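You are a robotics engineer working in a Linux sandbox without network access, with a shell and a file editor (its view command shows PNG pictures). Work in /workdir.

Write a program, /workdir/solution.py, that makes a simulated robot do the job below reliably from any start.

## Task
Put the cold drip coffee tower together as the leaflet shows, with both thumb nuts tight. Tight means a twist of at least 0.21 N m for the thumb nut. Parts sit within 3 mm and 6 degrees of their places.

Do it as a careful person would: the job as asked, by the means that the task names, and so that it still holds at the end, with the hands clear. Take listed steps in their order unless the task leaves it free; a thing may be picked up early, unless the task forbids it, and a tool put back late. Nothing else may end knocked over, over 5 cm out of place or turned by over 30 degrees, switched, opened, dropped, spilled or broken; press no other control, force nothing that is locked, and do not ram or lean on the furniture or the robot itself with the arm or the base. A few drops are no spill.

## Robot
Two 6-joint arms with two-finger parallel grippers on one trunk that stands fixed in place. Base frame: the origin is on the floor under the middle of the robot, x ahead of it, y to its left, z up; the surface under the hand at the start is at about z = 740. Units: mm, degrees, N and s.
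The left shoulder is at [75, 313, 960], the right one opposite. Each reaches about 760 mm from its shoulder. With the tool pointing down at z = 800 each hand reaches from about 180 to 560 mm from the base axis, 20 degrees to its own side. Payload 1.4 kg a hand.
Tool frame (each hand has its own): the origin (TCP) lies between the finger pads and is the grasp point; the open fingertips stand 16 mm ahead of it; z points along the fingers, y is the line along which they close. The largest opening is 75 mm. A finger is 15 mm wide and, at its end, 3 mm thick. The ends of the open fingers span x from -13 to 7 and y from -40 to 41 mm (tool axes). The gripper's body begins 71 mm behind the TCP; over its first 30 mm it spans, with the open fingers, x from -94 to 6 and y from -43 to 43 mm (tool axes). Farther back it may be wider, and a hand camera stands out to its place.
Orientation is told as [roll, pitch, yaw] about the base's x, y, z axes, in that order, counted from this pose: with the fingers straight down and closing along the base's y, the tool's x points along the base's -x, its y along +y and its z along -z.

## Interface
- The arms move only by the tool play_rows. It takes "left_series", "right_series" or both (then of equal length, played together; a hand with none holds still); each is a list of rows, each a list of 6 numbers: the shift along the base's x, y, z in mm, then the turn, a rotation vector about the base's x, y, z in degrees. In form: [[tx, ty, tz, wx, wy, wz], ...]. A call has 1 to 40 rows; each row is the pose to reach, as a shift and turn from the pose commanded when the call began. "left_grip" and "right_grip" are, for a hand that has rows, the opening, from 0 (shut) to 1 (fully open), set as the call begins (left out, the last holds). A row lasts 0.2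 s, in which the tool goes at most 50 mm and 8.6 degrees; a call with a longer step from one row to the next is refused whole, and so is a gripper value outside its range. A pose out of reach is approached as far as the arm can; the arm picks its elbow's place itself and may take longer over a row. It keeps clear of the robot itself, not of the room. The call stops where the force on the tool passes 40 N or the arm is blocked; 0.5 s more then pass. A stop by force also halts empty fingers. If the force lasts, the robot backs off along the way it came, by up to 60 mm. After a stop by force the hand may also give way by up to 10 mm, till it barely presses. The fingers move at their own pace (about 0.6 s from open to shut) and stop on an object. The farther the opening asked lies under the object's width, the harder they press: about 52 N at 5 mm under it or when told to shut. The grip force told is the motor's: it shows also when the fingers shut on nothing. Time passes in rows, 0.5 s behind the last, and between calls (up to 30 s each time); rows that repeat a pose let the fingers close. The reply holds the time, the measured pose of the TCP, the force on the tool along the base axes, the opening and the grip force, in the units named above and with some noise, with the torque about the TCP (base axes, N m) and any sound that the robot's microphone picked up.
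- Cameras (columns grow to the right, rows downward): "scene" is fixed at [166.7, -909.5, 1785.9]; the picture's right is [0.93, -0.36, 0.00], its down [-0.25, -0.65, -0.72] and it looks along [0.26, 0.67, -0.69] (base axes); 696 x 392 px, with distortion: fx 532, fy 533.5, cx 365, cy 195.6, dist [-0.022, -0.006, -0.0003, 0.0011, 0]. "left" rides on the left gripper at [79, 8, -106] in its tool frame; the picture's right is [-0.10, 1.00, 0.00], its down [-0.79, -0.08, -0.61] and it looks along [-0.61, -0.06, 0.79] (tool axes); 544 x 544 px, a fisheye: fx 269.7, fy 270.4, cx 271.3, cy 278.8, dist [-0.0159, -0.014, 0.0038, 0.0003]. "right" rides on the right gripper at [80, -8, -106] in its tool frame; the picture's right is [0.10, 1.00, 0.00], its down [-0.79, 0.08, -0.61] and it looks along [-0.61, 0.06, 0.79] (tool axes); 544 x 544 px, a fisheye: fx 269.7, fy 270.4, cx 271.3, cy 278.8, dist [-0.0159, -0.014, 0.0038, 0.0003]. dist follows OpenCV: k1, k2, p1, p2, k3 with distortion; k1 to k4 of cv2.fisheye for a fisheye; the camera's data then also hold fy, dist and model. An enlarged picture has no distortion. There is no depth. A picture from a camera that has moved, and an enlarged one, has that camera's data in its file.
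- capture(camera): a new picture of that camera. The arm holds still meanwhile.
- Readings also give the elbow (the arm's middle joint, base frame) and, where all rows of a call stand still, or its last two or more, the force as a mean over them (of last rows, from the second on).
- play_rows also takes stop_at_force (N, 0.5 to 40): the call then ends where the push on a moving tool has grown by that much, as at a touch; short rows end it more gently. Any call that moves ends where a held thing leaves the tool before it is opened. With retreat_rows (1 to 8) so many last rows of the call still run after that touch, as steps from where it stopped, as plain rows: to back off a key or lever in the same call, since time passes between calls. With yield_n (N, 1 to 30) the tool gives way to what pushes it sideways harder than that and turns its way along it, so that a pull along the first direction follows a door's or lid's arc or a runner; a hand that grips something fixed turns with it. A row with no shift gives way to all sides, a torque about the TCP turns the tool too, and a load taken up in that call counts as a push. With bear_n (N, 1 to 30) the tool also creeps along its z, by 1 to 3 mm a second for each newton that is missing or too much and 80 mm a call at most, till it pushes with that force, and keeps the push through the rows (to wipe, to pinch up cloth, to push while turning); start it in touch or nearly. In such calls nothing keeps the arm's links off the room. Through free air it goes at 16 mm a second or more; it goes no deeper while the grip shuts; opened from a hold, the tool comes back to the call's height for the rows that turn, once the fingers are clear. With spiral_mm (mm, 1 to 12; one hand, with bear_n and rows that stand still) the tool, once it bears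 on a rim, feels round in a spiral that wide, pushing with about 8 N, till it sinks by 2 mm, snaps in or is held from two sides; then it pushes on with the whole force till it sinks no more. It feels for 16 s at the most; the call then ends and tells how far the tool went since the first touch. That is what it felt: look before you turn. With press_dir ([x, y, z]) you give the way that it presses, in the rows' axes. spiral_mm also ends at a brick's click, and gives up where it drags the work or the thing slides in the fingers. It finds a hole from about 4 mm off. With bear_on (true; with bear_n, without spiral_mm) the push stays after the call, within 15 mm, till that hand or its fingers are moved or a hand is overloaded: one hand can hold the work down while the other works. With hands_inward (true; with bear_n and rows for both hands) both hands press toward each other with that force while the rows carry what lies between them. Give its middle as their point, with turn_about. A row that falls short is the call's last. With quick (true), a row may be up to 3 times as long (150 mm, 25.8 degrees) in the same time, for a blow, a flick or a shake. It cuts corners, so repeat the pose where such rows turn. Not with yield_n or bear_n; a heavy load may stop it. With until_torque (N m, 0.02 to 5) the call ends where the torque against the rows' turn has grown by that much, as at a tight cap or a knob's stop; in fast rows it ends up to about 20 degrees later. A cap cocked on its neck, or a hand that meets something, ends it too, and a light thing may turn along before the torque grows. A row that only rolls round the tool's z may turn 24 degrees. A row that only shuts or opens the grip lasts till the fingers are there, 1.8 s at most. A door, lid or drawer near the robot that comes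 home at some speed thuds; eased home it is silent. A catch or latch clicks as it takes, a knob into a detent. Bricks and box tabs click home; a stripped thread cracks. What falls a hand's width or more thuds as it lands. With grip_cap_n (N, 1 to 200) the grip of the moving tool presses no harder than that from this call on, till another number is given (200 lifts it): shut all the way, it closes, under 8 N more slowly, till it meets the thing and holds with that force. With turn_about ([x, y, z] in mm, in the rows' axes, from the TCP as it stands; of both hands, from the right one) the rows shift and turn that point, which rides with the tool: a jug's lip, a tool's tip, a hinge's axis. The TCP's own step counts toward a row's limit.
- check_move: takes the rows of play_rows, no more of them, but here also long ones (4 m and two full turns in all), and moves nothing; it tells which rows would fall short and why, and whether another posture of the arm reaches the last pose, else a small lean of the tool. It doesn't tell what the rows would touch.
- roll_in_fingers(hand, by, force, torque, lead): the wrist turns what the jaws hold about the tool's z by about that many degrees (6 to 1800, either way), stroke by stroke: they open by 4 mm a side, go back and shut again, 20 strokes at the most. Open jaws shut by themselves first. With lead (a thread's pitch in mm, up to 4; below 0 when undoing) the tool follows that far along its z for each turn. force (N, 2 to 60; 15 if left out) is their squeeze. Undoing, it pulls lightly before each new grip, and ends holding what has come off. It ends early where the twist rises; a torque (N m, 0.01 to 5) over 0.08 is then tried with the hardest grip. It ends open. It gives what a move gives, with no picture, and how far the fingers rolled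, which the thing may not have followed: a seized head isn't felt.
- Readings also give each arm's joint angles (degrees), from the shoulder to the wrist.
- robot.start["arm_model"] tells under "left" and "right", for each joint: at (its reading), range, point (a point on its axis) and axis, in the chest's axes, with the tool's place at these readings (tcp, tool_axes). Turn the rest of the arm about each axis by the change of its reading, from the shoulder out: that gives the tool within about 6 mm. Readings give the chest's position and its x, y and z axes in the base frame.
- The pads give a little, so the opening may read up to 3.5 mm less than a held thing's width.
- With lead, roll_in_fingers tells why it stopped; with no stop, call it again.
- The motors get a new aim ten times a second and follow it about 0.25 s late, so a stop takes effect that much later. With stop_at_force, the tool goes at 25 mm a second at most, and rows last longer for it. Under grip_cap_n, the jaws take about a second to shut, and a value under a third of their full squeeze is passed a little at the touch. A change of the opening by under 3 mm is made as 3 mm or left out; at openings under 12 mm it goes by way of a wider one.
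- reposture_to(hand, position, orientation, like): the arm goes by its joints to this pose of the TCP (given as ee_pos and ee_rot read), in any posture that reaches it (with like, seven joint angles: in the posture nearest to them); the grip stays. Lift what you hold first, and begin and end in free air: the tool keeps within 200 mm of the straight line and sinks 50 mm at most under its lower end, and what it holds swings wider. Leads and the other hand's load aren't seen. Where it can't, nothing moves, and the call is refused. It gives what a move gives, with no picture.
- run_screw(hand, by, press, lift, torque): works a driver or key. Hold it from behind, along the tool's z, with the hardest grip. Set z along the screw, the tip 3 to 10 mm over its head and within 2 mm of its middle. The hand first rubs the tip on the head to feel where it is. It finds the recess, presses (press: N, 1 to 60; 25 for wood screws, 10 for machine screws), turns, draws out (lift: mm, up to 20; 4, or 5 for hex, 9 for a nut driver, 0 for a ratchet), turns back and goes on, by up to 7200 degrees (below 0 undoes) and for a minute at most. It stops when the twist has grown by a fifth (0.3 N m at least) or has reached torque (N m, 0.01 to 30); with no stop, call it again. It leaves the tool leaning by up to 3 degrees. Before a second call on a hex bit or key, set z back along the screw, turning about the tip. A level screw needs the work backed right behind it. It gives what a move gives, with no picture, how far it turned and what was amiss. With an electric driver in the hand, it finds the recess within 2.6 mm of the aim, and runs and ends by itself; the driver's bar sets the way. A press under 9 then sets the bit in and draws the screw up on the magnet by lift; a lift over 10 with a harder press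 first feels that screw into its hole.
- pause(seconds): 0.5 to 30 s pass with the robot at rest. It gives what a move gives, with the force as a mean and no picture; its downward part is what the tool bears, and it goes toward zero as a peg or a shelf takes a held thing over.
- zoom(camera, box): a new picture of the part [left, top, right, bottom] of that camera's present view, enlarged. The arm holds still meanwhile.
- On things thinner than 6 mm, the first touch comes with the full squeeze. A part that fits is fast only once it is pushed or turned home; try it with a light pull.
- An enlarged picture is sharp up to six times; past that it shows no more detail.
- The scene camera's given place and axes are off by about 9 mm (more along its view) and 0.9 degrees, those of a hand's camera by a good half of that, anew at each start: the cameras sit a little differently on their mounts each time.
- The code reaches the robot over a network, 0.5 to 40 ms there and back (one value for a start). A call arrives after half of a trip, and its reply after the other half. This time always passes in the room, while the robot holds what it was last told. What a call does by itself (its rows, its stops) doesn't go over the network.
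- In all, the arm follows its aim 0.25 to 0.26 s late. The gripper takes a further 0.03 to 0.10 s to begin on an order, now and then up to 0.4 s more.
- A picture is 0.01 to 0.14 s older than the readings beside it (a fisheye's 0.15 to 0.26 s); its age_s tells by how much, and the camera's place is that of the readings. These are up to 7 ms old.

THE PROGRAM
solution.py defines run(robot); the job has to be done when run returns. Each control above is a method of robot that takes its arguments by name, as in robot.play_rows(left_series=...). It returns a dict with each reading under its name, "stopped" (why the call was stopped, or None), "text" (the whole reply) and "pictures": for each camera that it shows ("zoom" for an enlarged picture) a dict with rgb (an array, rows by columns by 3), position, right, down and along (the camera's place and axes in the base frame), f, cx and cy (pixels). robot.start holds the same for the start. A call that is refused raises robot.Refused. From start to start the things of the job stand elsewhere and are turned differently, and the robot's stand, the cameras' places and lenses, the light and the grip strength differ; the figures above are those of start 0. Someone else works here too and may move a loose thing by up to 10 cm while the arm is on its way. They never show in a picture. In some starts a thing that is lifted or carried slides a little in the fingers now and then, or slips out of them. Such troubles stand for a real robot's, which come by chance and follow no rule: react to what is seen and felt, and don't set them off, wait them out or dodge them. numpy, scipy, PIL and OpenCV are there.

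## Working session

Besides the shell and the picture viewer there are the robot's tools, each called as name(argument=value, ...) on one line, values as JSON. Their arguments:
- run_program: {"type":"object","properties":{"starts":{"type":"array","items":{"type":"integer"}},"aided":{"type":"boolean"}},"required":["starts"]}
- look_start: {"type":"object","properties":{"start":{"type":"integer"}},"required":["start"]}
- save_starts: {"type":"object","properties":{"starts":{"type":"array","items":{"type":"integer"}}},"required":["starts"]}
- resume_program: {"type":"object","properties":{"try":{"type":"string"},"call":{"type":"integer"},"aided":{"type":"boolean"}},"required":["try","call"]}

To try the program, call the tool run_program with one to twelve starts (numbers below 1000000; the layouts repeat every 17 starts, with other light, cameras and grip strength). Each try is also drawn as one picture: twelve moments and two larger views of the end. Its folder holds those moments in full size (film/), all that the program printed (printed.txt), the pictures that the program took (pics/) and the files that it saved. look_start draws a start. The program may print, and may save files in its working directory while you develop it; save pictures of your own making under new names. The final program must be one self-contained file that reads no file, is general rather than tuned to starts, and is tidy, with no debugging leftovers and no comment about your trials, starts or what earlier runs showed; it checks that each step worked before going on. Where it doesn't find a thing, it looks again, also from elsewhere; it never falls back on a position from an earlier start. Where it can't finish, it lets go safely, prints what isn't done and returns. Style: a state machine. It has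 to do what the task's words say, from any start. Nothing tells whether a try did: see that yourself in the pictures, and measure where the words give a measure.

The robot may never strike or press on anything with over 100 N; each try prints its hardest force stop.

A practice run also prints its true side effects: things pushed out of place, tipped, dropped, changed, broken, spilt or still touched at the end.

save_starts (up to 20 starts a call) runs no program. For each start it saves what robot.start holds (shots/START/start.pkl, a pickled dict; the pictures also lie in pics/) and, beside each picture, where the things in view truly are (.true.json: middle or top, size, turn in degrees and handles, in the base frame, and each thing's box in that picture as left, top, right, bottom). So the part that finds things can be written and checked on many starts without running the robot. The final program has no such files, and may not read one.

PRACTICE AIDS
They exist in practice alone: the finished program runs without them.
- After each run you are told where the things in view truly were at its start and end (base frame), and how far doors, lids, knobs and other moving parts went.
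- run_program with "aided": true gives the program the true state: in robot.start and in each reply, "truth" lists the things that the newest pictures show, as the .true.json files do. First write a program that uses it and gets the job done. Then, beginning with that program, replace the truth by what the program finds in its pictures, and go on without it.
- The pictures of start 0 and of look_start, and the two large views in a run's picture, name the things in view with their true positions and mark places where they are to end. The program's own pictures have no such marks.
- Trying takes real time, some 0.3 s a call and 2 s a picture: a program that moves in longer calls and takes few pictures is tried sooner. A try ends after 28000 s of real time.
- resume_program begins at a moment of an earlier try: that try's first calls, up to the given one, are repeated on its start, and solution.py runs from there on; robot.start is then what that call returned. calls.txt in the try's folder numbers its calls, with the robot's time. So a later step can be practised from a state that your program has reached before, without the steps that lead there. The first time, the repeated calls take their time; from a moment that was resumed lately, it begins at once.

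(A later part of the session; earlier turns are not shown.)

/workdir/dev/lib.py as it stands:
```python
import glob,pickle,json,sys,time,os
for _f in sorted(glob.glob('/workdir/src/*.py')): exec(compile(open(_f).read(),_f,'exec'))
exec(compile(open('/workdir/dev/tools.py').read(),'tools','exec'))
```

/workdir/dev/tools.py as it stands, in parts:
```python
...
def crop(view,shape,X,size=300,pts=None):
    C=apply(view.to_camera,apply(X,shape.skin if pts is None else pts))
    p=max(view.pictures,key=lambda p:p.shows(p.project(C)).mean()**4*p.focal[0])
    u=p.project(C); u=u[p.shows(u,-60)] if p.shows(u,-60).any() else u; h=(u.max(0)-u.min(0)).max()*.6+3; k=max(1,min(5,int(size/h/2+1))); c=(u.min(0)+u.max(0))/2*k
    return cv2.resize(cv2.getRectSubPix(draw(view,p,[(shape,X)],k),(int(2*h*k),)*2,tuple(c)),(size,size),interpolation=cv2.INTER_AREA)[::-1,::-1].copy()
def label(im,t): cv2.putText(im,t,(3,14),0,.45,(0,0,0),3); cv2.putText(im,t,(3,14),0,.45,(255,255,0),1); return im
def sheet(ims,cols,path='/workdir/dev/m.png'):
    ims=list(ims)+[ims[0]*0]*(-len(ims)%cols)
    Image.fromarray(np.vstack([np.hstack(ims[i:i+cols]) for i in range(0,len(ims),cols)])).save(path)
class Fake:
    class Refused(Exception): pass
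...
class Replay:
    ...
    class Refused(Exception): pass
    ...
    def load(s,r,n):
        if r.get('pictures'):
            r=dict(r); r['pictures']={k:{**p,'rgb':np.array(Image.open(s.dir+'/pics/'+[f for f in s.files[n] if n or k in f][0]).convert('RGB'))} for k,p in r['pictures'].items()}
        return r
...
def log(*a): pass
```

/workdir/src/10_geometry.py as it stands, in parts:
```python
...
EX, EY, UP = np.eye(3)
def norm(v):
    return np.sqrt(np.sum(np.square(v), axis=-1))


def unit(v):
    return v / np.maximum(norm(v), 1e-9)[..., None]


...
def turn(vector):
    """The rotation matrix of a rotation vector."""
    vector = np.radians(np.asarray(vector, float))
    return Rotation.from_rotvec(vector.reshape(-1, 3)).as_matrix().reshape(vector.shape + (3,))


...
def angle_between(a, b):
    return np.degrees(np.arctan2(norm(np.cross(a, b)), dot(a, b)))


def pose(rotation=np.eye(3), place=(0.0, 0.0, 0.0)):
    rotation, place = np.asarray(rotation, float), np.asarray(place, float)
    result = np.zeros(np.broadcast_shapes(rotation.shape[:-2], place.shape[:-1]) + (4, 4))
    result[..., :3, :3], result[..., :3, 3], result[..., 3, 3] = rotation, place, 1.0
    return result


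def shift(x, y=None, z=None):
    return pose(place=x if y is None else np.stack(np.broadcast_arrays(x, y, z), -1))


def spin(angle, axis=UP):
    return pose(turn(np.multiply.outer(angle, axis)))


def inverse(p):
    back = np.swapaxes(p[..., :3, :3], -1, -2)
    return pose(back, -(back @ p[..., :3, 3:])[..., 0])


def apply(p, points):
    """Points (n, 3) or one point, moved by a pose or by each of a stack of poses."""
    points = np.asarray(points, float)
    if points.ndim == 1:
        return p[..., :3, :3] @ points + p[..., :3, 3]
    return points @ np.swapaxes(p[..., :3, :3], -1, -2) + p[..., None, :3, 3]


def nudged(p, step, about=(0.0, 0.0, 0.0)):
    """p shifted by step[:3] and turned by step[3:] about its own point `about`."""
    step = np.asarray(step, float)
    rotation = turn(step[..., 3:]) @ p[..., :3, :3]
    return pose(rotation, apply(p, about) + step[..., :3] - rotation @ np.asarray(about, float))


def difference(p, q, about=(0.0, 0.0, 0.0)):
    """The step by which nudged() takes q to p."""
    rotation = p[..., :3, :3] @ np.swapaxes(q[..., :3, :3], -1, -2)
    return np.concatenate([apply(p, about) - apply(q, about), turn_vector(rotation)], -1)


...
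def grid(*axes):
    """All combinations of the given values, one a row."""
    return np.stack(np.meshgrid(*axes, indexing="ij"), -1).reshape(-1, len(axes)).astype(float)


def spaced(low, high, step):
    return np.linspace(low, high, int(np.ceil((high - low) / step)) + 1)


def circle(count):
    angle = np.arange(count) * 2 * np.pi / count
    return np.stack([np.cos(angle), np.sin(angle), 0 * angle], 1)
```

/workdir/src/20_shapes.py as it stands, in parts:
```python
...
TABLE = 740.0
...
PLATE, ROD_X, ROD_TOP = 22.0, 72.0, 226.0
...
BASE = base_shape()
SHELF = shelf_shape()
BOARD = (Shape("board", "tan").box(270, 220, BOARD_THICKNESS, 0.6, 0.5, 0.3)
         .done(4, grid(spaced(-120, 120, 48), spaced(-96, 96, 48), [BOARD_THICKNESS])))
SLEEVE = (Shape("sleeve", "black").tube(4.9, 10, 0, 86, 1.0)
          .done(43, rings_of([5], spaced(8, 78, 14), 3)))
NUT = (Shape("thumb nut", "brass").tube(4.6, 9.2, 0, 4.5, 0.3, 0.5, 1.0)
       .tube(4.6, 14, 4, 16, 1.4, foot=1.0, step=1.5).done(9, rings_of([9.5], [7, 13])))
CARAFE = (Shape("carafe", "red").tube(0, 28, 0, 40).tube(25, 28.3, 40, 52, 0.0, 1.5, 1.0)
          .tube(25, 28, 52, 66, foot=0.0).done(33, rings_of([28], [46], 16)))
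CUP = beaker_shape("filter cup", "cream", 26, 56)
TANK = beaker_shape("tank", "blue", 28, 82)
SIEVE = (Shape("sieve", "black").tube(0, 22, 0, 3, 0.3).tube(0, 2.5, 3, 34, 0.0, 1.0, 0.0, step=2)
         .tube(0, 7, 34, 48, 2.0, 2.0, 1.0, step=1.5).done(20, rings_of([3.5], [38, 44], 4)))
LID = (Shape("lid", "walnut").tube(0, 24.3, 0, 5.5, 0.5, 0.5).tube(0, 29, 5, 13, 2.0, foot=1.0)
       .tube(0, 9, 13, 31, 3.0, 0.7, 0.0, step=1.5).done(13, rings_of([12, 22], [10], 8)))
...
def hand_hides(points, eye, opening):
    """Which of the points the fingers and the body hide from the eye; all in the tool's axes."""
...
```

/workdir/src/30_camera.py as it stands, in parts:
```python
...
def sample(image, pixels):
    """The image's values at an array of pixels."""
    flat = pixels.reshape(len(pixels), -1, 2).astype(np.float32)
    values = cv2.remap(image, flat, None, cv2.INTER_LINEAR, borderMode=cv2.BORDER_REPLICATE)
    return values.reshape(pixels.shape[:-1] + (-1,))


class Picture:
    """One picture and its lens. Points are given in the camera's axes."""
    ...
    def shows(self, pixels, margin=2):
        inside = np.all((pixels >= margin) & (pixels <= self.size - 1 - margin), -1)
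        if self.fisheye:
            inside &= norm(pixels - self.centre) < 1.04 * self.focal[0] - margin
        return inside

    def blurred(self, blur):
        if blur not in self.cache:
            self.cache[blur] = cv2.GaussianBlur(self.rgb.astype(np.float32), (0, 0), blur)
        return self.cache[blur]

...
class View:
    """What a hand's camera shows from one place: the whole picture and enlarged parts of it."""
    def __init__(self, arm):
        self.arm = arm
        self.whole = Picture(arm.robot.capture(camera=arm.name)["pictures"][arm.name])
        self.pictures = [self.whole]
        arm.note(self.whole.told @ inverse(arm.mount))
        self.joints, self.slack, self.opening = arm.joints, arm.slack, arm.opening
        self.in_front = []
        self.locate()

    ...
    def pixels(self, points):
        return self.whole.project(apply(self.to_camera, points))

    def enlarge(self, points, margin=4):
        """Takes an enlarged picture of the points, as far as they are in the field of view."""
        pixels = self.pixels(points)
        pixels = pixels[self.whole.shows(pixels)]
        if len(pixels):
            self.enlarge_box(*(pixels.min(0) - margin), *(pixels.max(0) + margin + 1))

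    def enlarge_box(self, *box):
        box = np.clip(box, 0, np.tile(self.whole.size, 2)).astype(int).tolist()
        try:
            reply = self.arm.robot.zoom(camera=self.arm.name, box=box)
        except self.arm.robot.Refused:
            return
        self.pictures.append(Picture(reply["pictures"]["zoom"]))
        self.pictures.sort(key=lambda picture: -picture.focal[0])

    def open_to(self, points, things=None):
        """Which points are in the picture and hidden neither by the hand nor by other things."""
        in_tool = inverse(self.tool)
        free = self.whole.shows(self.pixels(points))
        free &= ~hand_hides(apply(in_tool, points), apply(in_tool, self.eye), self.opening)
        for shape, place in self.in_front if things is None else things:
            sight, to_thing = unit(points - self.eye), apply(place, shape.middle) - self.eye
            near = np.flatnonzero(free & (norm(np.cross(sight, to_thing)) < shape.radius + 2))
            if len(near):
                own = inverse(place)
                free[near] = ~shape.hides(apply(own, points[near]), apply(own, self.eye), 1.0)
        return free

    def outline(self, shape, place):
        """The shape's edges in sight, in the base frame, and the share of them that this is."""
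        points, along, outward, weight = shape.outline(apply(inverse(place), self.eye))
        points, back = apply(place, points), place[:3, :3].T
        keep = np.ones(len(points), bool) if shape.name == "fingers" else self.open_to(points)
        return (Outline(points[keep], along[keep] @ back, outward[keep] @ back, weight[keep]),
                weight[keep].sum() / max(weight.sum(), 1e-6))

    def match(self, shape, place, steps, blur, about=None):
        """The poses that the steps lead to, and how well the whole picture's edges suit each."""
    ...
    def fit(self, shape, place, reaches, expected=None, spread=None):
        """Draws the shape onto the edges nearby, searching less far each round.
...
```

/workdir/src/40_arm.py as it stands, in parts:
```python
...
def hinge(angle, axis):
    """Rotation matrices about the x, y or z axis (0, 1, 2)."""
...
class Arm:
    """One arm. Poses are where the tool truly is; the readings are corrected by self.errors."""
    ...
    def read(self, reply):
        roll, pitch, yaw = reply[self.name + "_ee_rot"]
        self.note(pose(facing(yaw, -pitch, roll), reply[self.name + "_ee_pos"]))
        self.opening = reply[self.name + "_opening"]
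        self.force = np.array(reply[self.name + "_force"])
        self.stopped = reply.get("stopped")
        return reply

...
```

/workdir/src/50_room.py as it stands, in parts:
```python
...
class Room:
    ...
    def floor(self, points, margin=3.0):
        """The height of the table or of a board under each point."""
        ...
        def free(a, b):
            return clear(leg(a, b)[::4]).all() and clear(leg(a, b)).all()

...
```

View /workdir/dev/m.png

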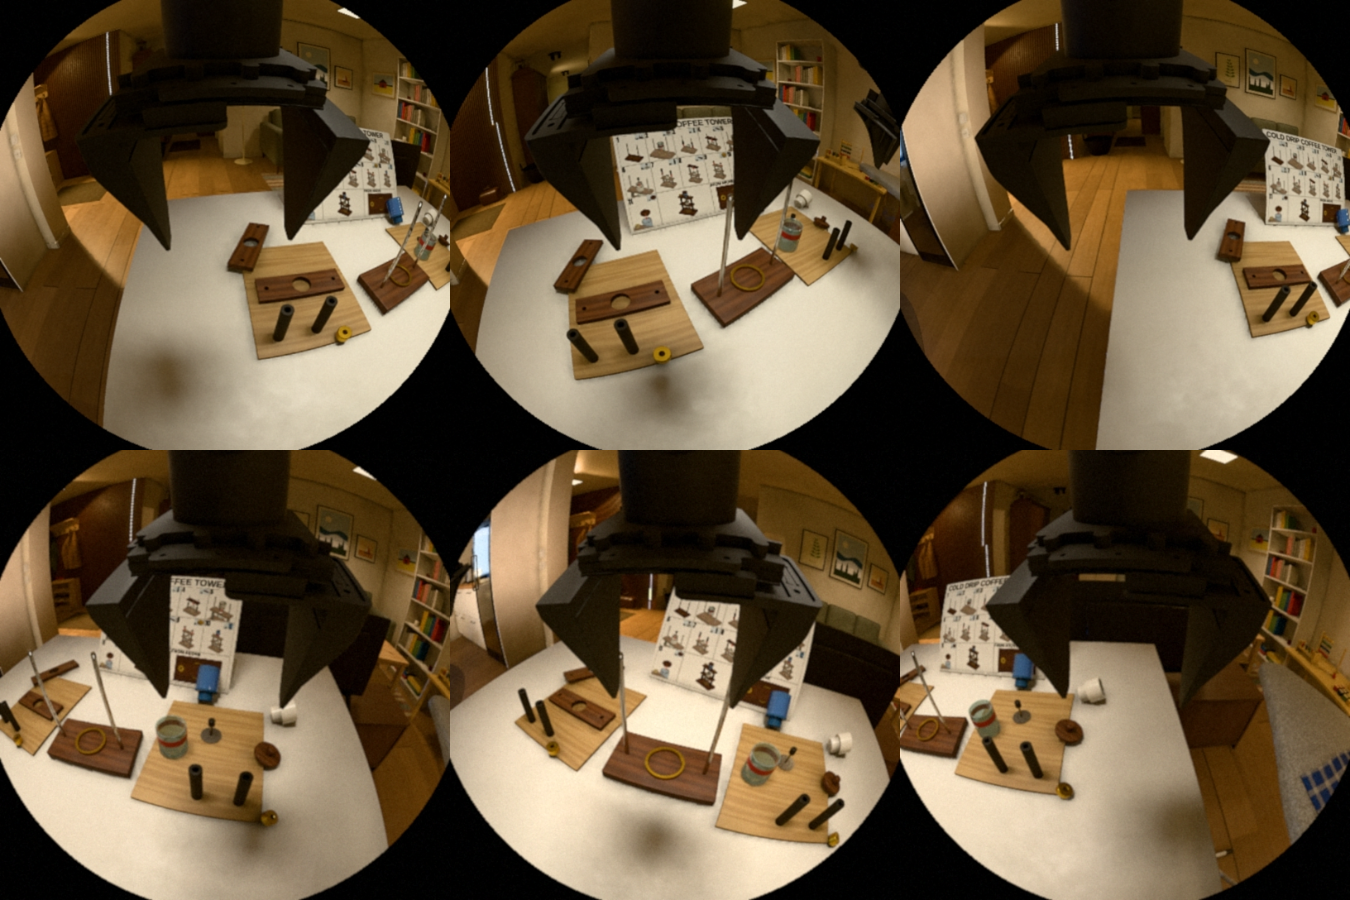

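```bash
cd /workdir; cat >> dev/tools.py <<'EOF'
NAMES={'dripper base':BASE,'dripper shelf':SHELF,'pillar sleeve':SLEEVE,'thumb nut':NUT,'small carafe':CARAFE,'filter cup':CUP,'dripper tank':TANK,'coffee sieve':SIEVE,'knobbed lid':LID}
def truth_of(layout):
    T={}
    for c in ['scene','left','right']:
        for t in json.load(open(f'/workdir/shots/{layout%17}/pics/000_{c}.true.json'))['things']: T[(t['name'],tuple(t['centre']))]=t
    return list(T.values())
def true_pose(t):
    if 'board' in t['name']: return BOARD,shift(*t['centre'][:2],740)@spin(t['yaw'])
    S=NAMES[t['name']]; return S,shift(t['centre'])@spin(t['yaw'])@shift(0,0,-S.height/2)
def start_view(s,hand):
    st=pickle.load(open(f'/workdir/shots/{s}/start.pkl','rb')); rb=Fake(st); rb.capture=lambda camera:st
    def zoom(**k): raise rb.Refused()
    rb.zoom=zoom
    return View(Arm(rb,hand))
EOF
cat > dev/t.py <<'EOF'
exec(open('dev/lib.py').read())
import matplotlib
EOF
cat > dev/col.py <<'EOF'
exec(open('dev/lib.py').read())
F={}; W=[]
for s in range(17):
  for hand in ('left','right'):
    v=start_view(s,hand); T=[true_pose(t) for t in truth_of(s) if t.get('tilt')==0 and (t['name'] in NAMES or 'board' in t['name'])]
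    st=grid([0],[0],[0],spaced(-7,7,.7),spaced(-7,7,.7),spaced(-6,6,2)); st[:,3:]=st[:,3:]@v.camera[:3,:3].T; tot=0
    for S,X in T: tot=tot+v.match(S,X,st,2.,apply(inverse(X),v.eye))[1]*v.outline(S,X)[1]
    b=st[np.argmax(tot)]
    img=v.whole.blurred(.7); P=grid(spaced(200,350,15),v.eye[1]*.7+spaced(-150,150,15),[TABLE]); P=P[v.open_to(P,[])]
    c=sample(img,v.pixels(P)[None])[0]; white=np.median(c[c.sum(1)>=np.median(c.sum(1))],0); W.append(white)
    feat=lambda c:(np.log(c+6)-np.log(white+6))@np.array([[1/3,1,0],[1/3,-1,1],[1/3,0,-1]])
    F.setdefault('table',[]).append(feat(c))
    T=[(S,nudged(X,b,apply(inverse(X),v.eye))) for S,X in T]
    for S,X in T:
        v.in_front=[(a,Y) for a,Y in T if Y is not X and a is not BOARD]
        f=v.fit(S,X,(8,5,3,3),X,[8,8,8,1,1,1])
        if f.quality<.5 or f.in_sight<.7: continue
        P=apply(f.pose,S.core); 
        if S is CARAFE: P=P[(P-apply(f.pose,S.middle))@unit(v.eye-P.mean(0))>20]
        P=P[v.open_to(P)]
        if len(P): F.setdefault(S.name,[]).append(feat(sample(img,v.pixels(P)[None])[0]))
print(np.array(W)[::3].round().tolist())
im=np.full((700,1400,3),255,np.uint8); cols=[(0,0,0),(255,0,0),(0,160,0),(0,0,255),(255,150,0),(200,0,200),(0,190,190),(120,60,0),(150,150,150),(255,120,170),(130,200,0)]
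for i,(k,L) in enumerate(F.items()):
    a=np.vstack(L); print(f'{k:12s}',len(L),np.percentile(a,5,0),np.median(a,0),np.percentile(a,95,0))
    for l,x,y in a[::max(1,len(a)//400)]:
        cv2.circle(im,(int(300+x*280),int(480-y*280)),2,cols[i],-1); cv2.circle(im,(int(1300+l*200),int(480-(x+y)*200)),2,cols[i],-1)
    cv2.putText(im,k,(5,20+18*i),0,.6,cols[i],2)
Image.fromarray(im).save('dev/m.png'); pickle.dump(F,open('dev/colours.pkl','wb'))
EOF
time python3 dev/col.py
```

```text
[[203.0, 189.0, 168.0], [199.0, 188.0, 173.0], [237.0, 225.0, 199.0], [250.0, 230.0, 212.0], [204.0, 202.0, 194.0], [209.0, 196.0, 185.0], [245.0, 214.0, 187.0], [210.0, 196.0, 177.0], [232.0, 229.0, 215.0], [246.0, 232.0, 207.0], [203.0, 203.0, 187.0], [222.0, 207.0, 184.0]]
table        34 [-0.6  -0.01 -0.01] [-0.04  0.    0.  ] [0.03 0.06 0.08]
base         20 [-1.35  0.27  0.24] [-1.15  0.41  0.48] [-0.91  0.47  0.75]
sleeve       69 [-2.6   0.17  0.32] [-2.35  0.3   0.91] [-1.86  0.4   1.2 ]
tank         2 [-1.3  -0.34 -0.44] [-1.01 -0.24 -0.35] [-0.87 -0.14 -0.26]
lid          11 [-2.33  0.43  0.55] [-1.67  0.5   0.84] [-1.41  0.66  1.19]
thumb nut    27 [-1.82  0.21  0.91] [-1.3   0.31  1.55] [-0.76  0.39  2.12]
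shelf        28 [-1.85  0.32  0.32] [-1.37  0.43  0.61] [-1.01  0.52  0.95]
carafe       14 [-1.93 -0.04  0.16] [-1.59  1.02  0.66] [-0.8   1.24  1.18]
filter cup   8 [-0.8   0.04  0.05] [-0.43  0.07  0.1 ] [-0.29  0.11  0.16]
sieve        2 [-1.98  0.08  0.11] [-1.65  0.24  0.47] [-1.29  0.31  0.91]
real	0m24.939s
user	0m24.466s
sys	0m0.648s
```

View /workdir/dev/m.png

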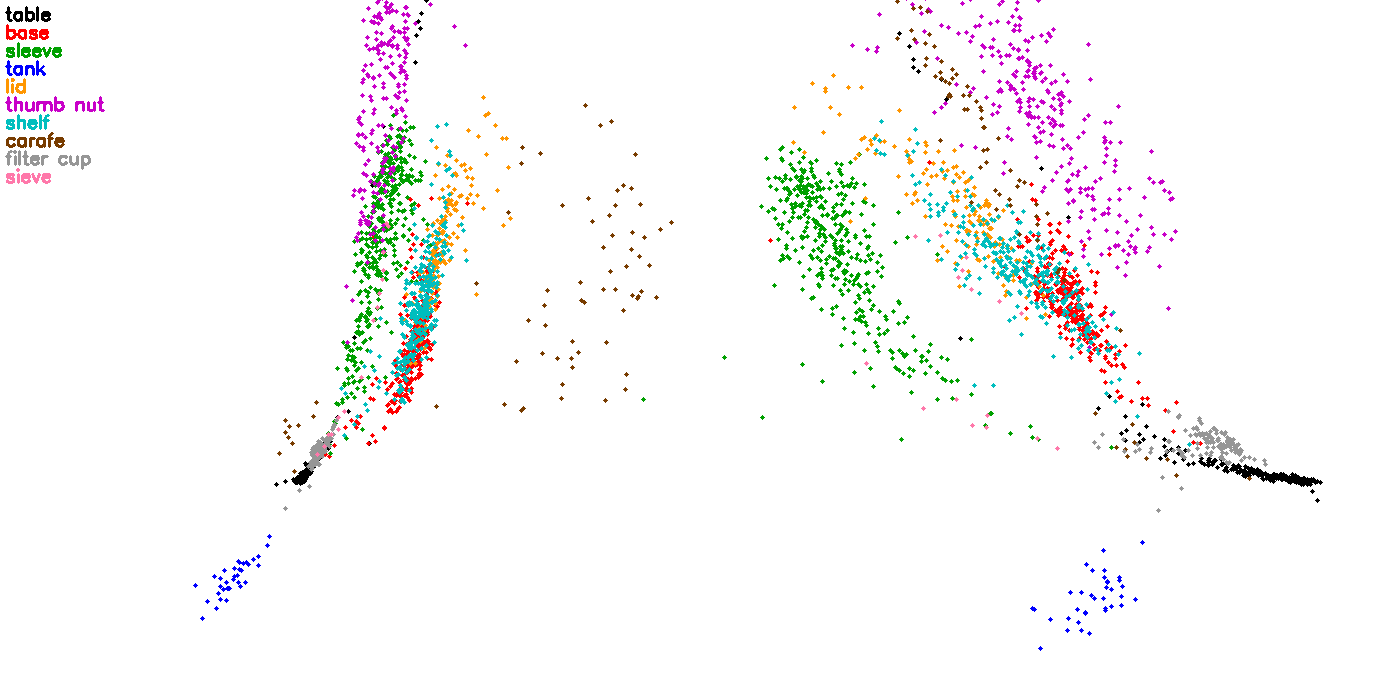

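```bash
cd /workdir; sed -i 's/if f.quality<.5 or f.in_sight<.7: continue/if (f.quality<.5 or f.in_sight<.7) and S is not BOARD: continue/' dev/col.py; python3 - <<'EOF'
s=open('dev/col.py').read()
s=s.replace("np.array([[1/3,1,0],[1/3,-1,1],[1/3,0,-1]])","np.array([[1,1,0],[0,-1.18,1],[0,.18,-1]])").replace(" or 'board' in t['name'])]"," ) or 'board' in t['name']]").replace("np.percentile(a,5,0),np.median(a,0),np.percentile(a,95,0)","*np.percentile(a,[3,15,85,97],0).T")
open('dev/col.py','w').write(s)
EOF
python3 dev/col.py | tail -n +2
```

```text
table        34 [-0.66 -0.28  0.01  0.04] [-0.01 -0.    0.02  0.07] [-0.01 -0.    0.03  0.14]
base         20 [-0.88 -0.8  -0.64 -0.55] [0.18 0.28 0.35 0.37] [0.19 0.34 0.63 0.82]
sleeve       69 [-2.08 -1.96 -1.68 -1.48] [0.07 0.09 0.19 0.25] [0.25 0.56 1.13 1.23]
tank         2 [-1.64 -1.47 -1.15 -1.11] [-0.26 -0.22 -0.13 -0.08] [-0.46 -0.4  -0.29 -0.23]
lid          11 [-1.55 -1.32 -0.95 -0.87] [0.29 0.33 0.4  0.51] [0.52 0.65 1.08 1.23]
thumb nut    27 [-1.04 -0.75 -0.38 -0.18] [-0.07 -0.03  0.1   0.14] [0.88 1.09 1.93 2.18]
board        53 [-0.98 -0.44 -0.05  0.04] [-0.01  0.    0.14  0.18] [-0.01  0.01  0.46  0.69]
shelf        28 [-1.27 -1.1  -0.71 -0.61] [0.19 0.28 0.35 0.38] [0.29 0.43 0.81 1.07]
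carafe       14 [-0.89 -0.8  -0.59 -0.49] [-0.08  0.47  1.07  1.13] [0.13 0.26 0.99 1.26]
filter cup   8 [-0.8  -0.53 -0.25 -0.2 ] [0.03 0.03 0.08 0.09] [0.04 0.07 0.14 0.19]
sieve        2 [-1.82 -1.53 -1.15 -1.07] [0.06 0.07 0.16 0.17] [0.11 0.16 0.8  0.91]
```

```bash
cd /workdir; sed -i 's/box(270, 220, BOARD/box(220, 270, BOARD/; s/grid(spaced(-120, 120, 48), spaced(-96, 96, 48)/grid(spaced(-96, 96, 48), spaced(-120, 120, 48)/' src/20_shapes.py
python3 - <<'EOF'
s=open('src/30_camera.py').read()
s=s.replace('''        self.pictures.append(Picture(reply["pictures"]["zoom"]))
        self.pictures.sort(key=lambda picture: -picture.focal[0])
''','''        enlarged = self.pictures[:-1] + [Picture(reply["pictures"]["zoom"])]
        self.pictures = sorted(enlarged, key=lambda picture: -picture.focal[0]) + [self.whole]
''')
open('src/30_camera.py','w').write(s)
EOF
cat > src/35_finder.py <<'EOF'
# ----------------------------------------------------------------------------------------------
# Finding things: colour tells where to try a shape, and its edges decide.
# ----------------------------------------------------------------------------------------------

# Ranges of brightness, redness and yellowness, as logarithms and counted from the table's white.
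COLOURS = {
    "black": [(-4.0, -1.3), (-0.1, 0.27), (-0.2, 1.6)],
    "walnut": [(-1.7, -0.42), (0.22, 0.56), (0.15, 1.5)],
    "brass": [(-1.2, 0.2), (-0.2, 0.19), (0.8, 3.0)],
    "tan": [(-0.75, 0.2), (0.06, 0.22), (0.2, 0.8)],
    "red": [(-1.5, 0.1), (0.58, 2.0), (-0.1, 2.0)],
    "blue": [(-2.3, 0.0), (-1.0, -0.06), (-1.2, -0.1)],
    "cream": [(-1.1, -0.12), (0.0, 0.13), (0.02, 0.3)],
}
COLOUR_AXES = np.array([[1, 1, 0], [0, -1.18, 1], [0, 0.18, -1]])
COLOUR_SOFTNESS = np.array([0.07, 0.018, 0.04])
MAP_STEP = 3.0
MAP_X, MAP_Y = np.arange(160, 900, MAP_STEP), np.arange(-780, 660, MAP_STEP)
FARTHEST_THING = 790.0
GOOD_FIT = 0.5


def resting_ways(shape, tipped):
    """Rotations in which a shape may be found: as it normally stands, or tipped."""
    if not shape.round:
        yaws = hinge(np.arange(0, 180, 5), 2)
        if not tipped:
            return yaws
        return np.vstack([yaws @ turn(tip) for tip in ([10, 0, 0], [-10, 0, 0], [90, 0, 0])])
    if not tipped:
        return np.eye(3)[None]
    ways = [hinge(180, 1)]
    for tilt in (22, 45, 68, 90, 112, 140):
        count = int(np.clip(shape.radius * np.sin(np.radians(tilt)) * 0.6, 10, 26))
        ways += list(hinge(np.arange(count) * 360 / count, 2) @ hinge(tilt, 1))
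    return np.array(ways)


def table_white(view):
    points = grid(spaced(200, 360, 12), 0.7 * view.eye[1] + spaced(-150, 150, 12), [TABLE])
    pixels = view.pixels(points[view.open_to(points, [])])
    colours = sample(view.whole.blurred(0.7), pixels[None])[0]
    return np.median(colours[colours.sum(1) >= np.percentile(colours.sum(1), 60)], 0)


class Finder:
    """Searches one view for things that are not known yet."""

    def __init__(self, view, white, floor, known):
        self.view, self.floor, self.known = view, floor, list(known)
        self.tones = (np.log(view.whole.blurred(0.7) + 6) - np.log(white + 6)) @ COLOUR_AXES
        self.map = grid(MAP_X, MAP_Y, [TABLE + 4])
        self.map_pixels = view.pixels(self.map)
        self.unexplained = view.open_to(self.map, self.known)
        self.colours = {}

    def colour(self, name):
        """How well each pixel suits the colour, from 0 to 1."""
        if name not in self.colours:
            low, high = np.transpose(COLOURS[name])
            inside = np.minimum(self.tones - low, high - self.tones) / COLOUR_SOFTNESS
            self.colours[name] = np.prod(0.5 + 0.5 * np.tanh(inside / 2), -1).astype(np.float32)
        return self.colours[name]

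    def colour_share(self, shape, places):
        pixels = self.view.pixels(apply(places, shape.core))
        share = sample(self.colour(shape.colour), pixels)[..., 0].mean(-1)
        return np.minimum(share / {CARAFE: 0.35, BOARD: 0.7, CUP: 0.5}.get(shape, 0.75), 1.0)

    def explain(self, shape, place):
        self.known.append((shape, place))
        self.unexplained &= self.view.open_to(self.map, [(shape, place)], 3.0)

    def patches(self, shape, near):
        """For each patch of the shape's colour, points of the table that it may be seen before."""
        size = (len(MAP_X), len(MAP_Y))
        suits = sample(self.colour(shape.colour), self.map_pixels.reshape(size + (2,)))[..., 0]
        mask = (suits > 0.45) & self.unexplained.reshape(size)
        if near is not None:
            centre, radius = near
            sight = unit(self.map - self.view.eye)
            mask &= (norm(np.cross(sight, centre - self.view.eye)) < radius).reshape(size)
        hollow = norm(shape.core - shape.core.mean(0)).min()
        disc = cv2.getStructuringElement(cv2.MORPH_ELLIPSE, (2 * int(hollow / MAP_STEP) + 3,) * 2)
        mask = cv2.morphologyEx(mask.astype(np.uint8), cv2.MORPH_OPEN, np.ones((2, 2)))
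        count, labels = cv2.connectedComponents(cv2.dilate(mask, disc))
        areas = np.bincount(labels[mask > 0], minlength=count) * MAP_STEP ** 2
        least = 0.25 * np.prod(np.sort(np.ptp(shape.core, axis=0) + 6)[1:] * [0.6, 1])
        stride = 1 if shape.radius < 35 else 2 if shape.radius < 130 else 3
        points = self.map.reshape(size + (3,))[::stride, ::stride]
        return [points[labels[::stride, ::stride] == label] for label in np.argsort(-areas)[:8]
                if areas[label] > least]

    def guesses(self, shape, seeds, ways):
        """The likeliest poses of the shape, at rest, in front of these points of the table."""
        eye, found = self.view.eye, []
        for way in ways:
            centre, lowest = way @ shape.core.mean(0), (shape.skin @ way[2]).min()
            points = seeds
            for _ in range(2):
                height = (TABLE if shape in (BOARD, BASE) else self.floor(points)) - lowest + centre[2]
                points = eye + (seeds - eye) * ((height - eye[2]) / (seeds[:, 2] - eye[2]))[:, None]
            places = pose(way, points[points[:, 0] < FARTHEST_THING] - centre)
            if len(places) == 0:
                continue
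            share = self.colour_share(shape, places)
            best = np.argsort(-share + self.view.random.random(len(share)) * 0.15)[:160]
            places, share = places[best], share[best]
            if share[0] > 0.3:
                steps = difference(places, places[0], shape.middle)
                _, support = self.view.match(shape, places[0], steps, 1.0 + shape.radius / 70)
                merit = support * (0.3 + 0.7 * share)
                found += [(merit[i], places[i]) for i in np.argsort(-merit)[:8]]
        chosen = []
        for _, place in sorted(found, key=lambda pair: -pair[0]):
            if len(chosen) < 6 and all(apart(shape, place, other) > 7 for other in chosen):
                chosen.append(place)
        return chosen

    def merit(self, shape, fit):
        return (fit.quality * (0.5 + 0.5 * self.colour_share(shape, fit.pose[None])[0])
                * min(1.0, 0.4 + fit.in_sight))

    def best_fit(self, shape, guesses, slack=3.0):
        """Fits each guess, at first in the whole picture and then in an enlarged one."""
        view, tilt = self.view, np.degrees(4 * slack / shape.radius)
        spread = [25, 25, slack, tilt, tilt, 20]
        reaches = (shape.radius / 12 + slack, 5, 3)
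        fits = [view.fit(shape, guess, reaches, guess, spread) for guess in guesses]
        fits = sorted(zip(fits, guesses), key=lambda pair: -self.merit(shape, pair[0]))[:4]
        if not fits or self.merit(shape, fits[0][0]) < 0.7 * GOOD_FIT:
            return None
        if shape.radius < 100:
            view.enlarge(apply(fits[0][0].pose, shape.skin), 7)
        return max((view.fit(shape, fit.pose, (4, 2.5, 1.5, 1), guess, spread)
                    for fit, guess in fits), key=lambda fit: self.merit(shape, fit))

    def find(self, shape, tipped, count=1, near=None):
        """Up to count fits of the shape. near is a point and a distance to keep the search to."""
        found = []
        while len(found) < count:
            self.view.in_front = self.known
            fits = [self.best_fit(shape, self.guesses(shape, seeds, resting_ways(shape, tipped)))
                    for seeds in self.patches(shape, near)]
            fits = sorted((fit for fit in fits if fit), key=lambda fit: -self.merit(shape, fit))
            fresh = [fit for fit in fits if self.merit(shape, fit) > GOOD_FIT][:count - len(found)]
            for fit in fresh:
                self.explain(shape, fit.pose)
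            found += fresh
            if not fresh:
                break
        return found


def apart(shape, place, other):
    """How far a shape is from one pose in the other, turns that leave it the same aside."""
    if shape.round:
        ends = np.array([[0, 0, 0], [0, 0, shape.height]])
        lean = np.radians(angle_between(place[:3, 2], other[:3, 2])) * shape.radius * 0.7
        return max(norm(apply(place, ends) - apply(other, ends)).max(), lean)
    corner = shape.boxes[0][1]
    ends = np.array([corner, corner * [1, -1, 1]])
    return min(norm(apply(place, ends) - apply(other @ spin(a), ends)).max() for a in (0, 180))
EOF
python3 - <<'EOF'
s=open('/workdir/src/30_camera.py').read()
s=s.replace("def open_to(self, points, things=None):","def open_to(self, points, things=None, grown=1.0):").replace("apply(own, self.eye), 1.0)","apply(own, self.eye), grown)").replace("< shape.radius + 2))","< shape.radius + 4))")
s=s.replace("        self.in_front = []\n","        self.in_front, self.random = [], np.random.default_rng(0)\n")
s=s.replace("""        free = self.whole.shows(self.pixels(points))
        free &= ~hand_hides(apply(in_tool, points), apply(in_tool, self.eye), self.opening)
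""","""        free = self.whole.shows(self.pixels(points))
        free[free] = ~hand_hides(apply(in_tool, points[free]), apply(in_tool, self.eye), self.opening)
""")
open('/workdir/src/30_camera.py','w').write(s)
EOF
cat > dev/tb.py <<'EOF'
exec(open('dev/lib.py').read())
def find_base(fd):
    v=fd.view; best=None
    for seeds in fd.patches(BASE,None):
        for g in fd.guesses(BASE,seeds,resting_ways(BASE,False)):
            f=v.fit(BASE,g,(16,10,6),g,[40,40,15,2.5,2.5,10])
            st=grid([0],[0],[0],spaced(-6,6,.6),spaced(-6,6,.6),[0]); Xs,sc=v.match(BASE,f.pose,st,1.,UP*PLATE)
            f=v.fit(BASE,Xs[sc.argmax()],(6,4,3,2))
            if best is None or fd.merit(BASE,f)>fd.merit(BASE,best): best=f
    return best
ims=[]
for s in range(17):
  for hand in ('left','right'):
    v=start_view(s,hand); t=time.time(); fd=Finder(v,table_white(v),lambda p:TABLE+4,[]); f=find_base(fd)
    X=[true_pose(t)[1] for t in truth_of(s) if t['name']=='dripper base'][0]
    print(s,hand[0],'vis %.2f'%v.outline(BASE,X)[1],f and '%.2f %.2f %.0f'%(f.quality,fd.merit(BASE,f),apart(BASE,f.pose,X)),'%.1fs'%(time.time()-t),end=' | ' if hand=='left' else '\n')
    if f and v.outline(BASE,X)[1]>.5: ims.append(label(crop(v,BASE,f.pose,200),f'{s}{hand[0]} {fd.merit(BASE,f):.2f}'))
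sheet(ims,7)
EOF
python3 dev/tb.py
```

```text
0 l vis 0.89 0.41 0.41 42 1.5s | 0 r vis 0.87 0.62 0.62 28 1.2s
1 l vis 0.42 0.72 0.55 18 1.9s | 1 r vis 0.85 0.68 0.68 15 1.2s
2 l vis 0.64 0.65 0.56 15 1.6s | 2 r vis 1.00 0.66 0.66 13 1.2s
3 l vis 0.50 0.63 0.54 27 1.6s | 3 r vis 0.97 0.70 0.70 32 1.5s
4 l vis 0.19 0.72 0.43 21 1.0s | 4 r vis 0.86 0.70 0.70 57 1.5s
5 l vis 0.64 0.67 0.67 10 1.5s | 5 r vis 1.00 0.47 0.47 19 1.4s
6 l vis 1.00 0.42 0.39 19 0.6s | 6 r vis 0.88 0.69 0.69 11 1.1s
7 l vis 0.54 0.67 0.52 31 2.1s | 7 r vis 0.99 0.65 0.65 8 1.6s
8 l vis 0.67 0.61 0.61 25 1.1s | 8 r vis 0.65 0.65 0.65 37 0.7s
9 l vis 0.24 0.72 0.40 31 1.9s | 9 r vis 1.00 0.64 0.64 24 1.1s
10 l vis 0.55 0.60 0.60 42 1.0s | 10 r vis 0.37 0.66 0.38 19 1.1s
11 l vis 0.86 0.62 0.62 33 2.5s | 11 r vis 0.98 0.61 0.61 30 2.4s
12 l vis 0.23 0.64 0.34 38 0.9s | 12 r vis 0.82 0.64 0.64 25 1.1s
13 l vis 0.93 0.63 0.63 35 1.1s | 13 r vis 0.49 0.81 0.74 13 1.6s
14 l vis 0.54 0.44 0.40 24 0.7s | 14 r vis 0.56 0.60 0.23 139 1.5s
15 l vis 0.67 0.64 0.62 28 2.0s | 15 r vis 0.83 0.67 0.67 11 1.4s
16 l vis 0.57 0.71 0.70 13 2.5s | 16 r vis 0.82 0.61 0.61 51 1.9s
```

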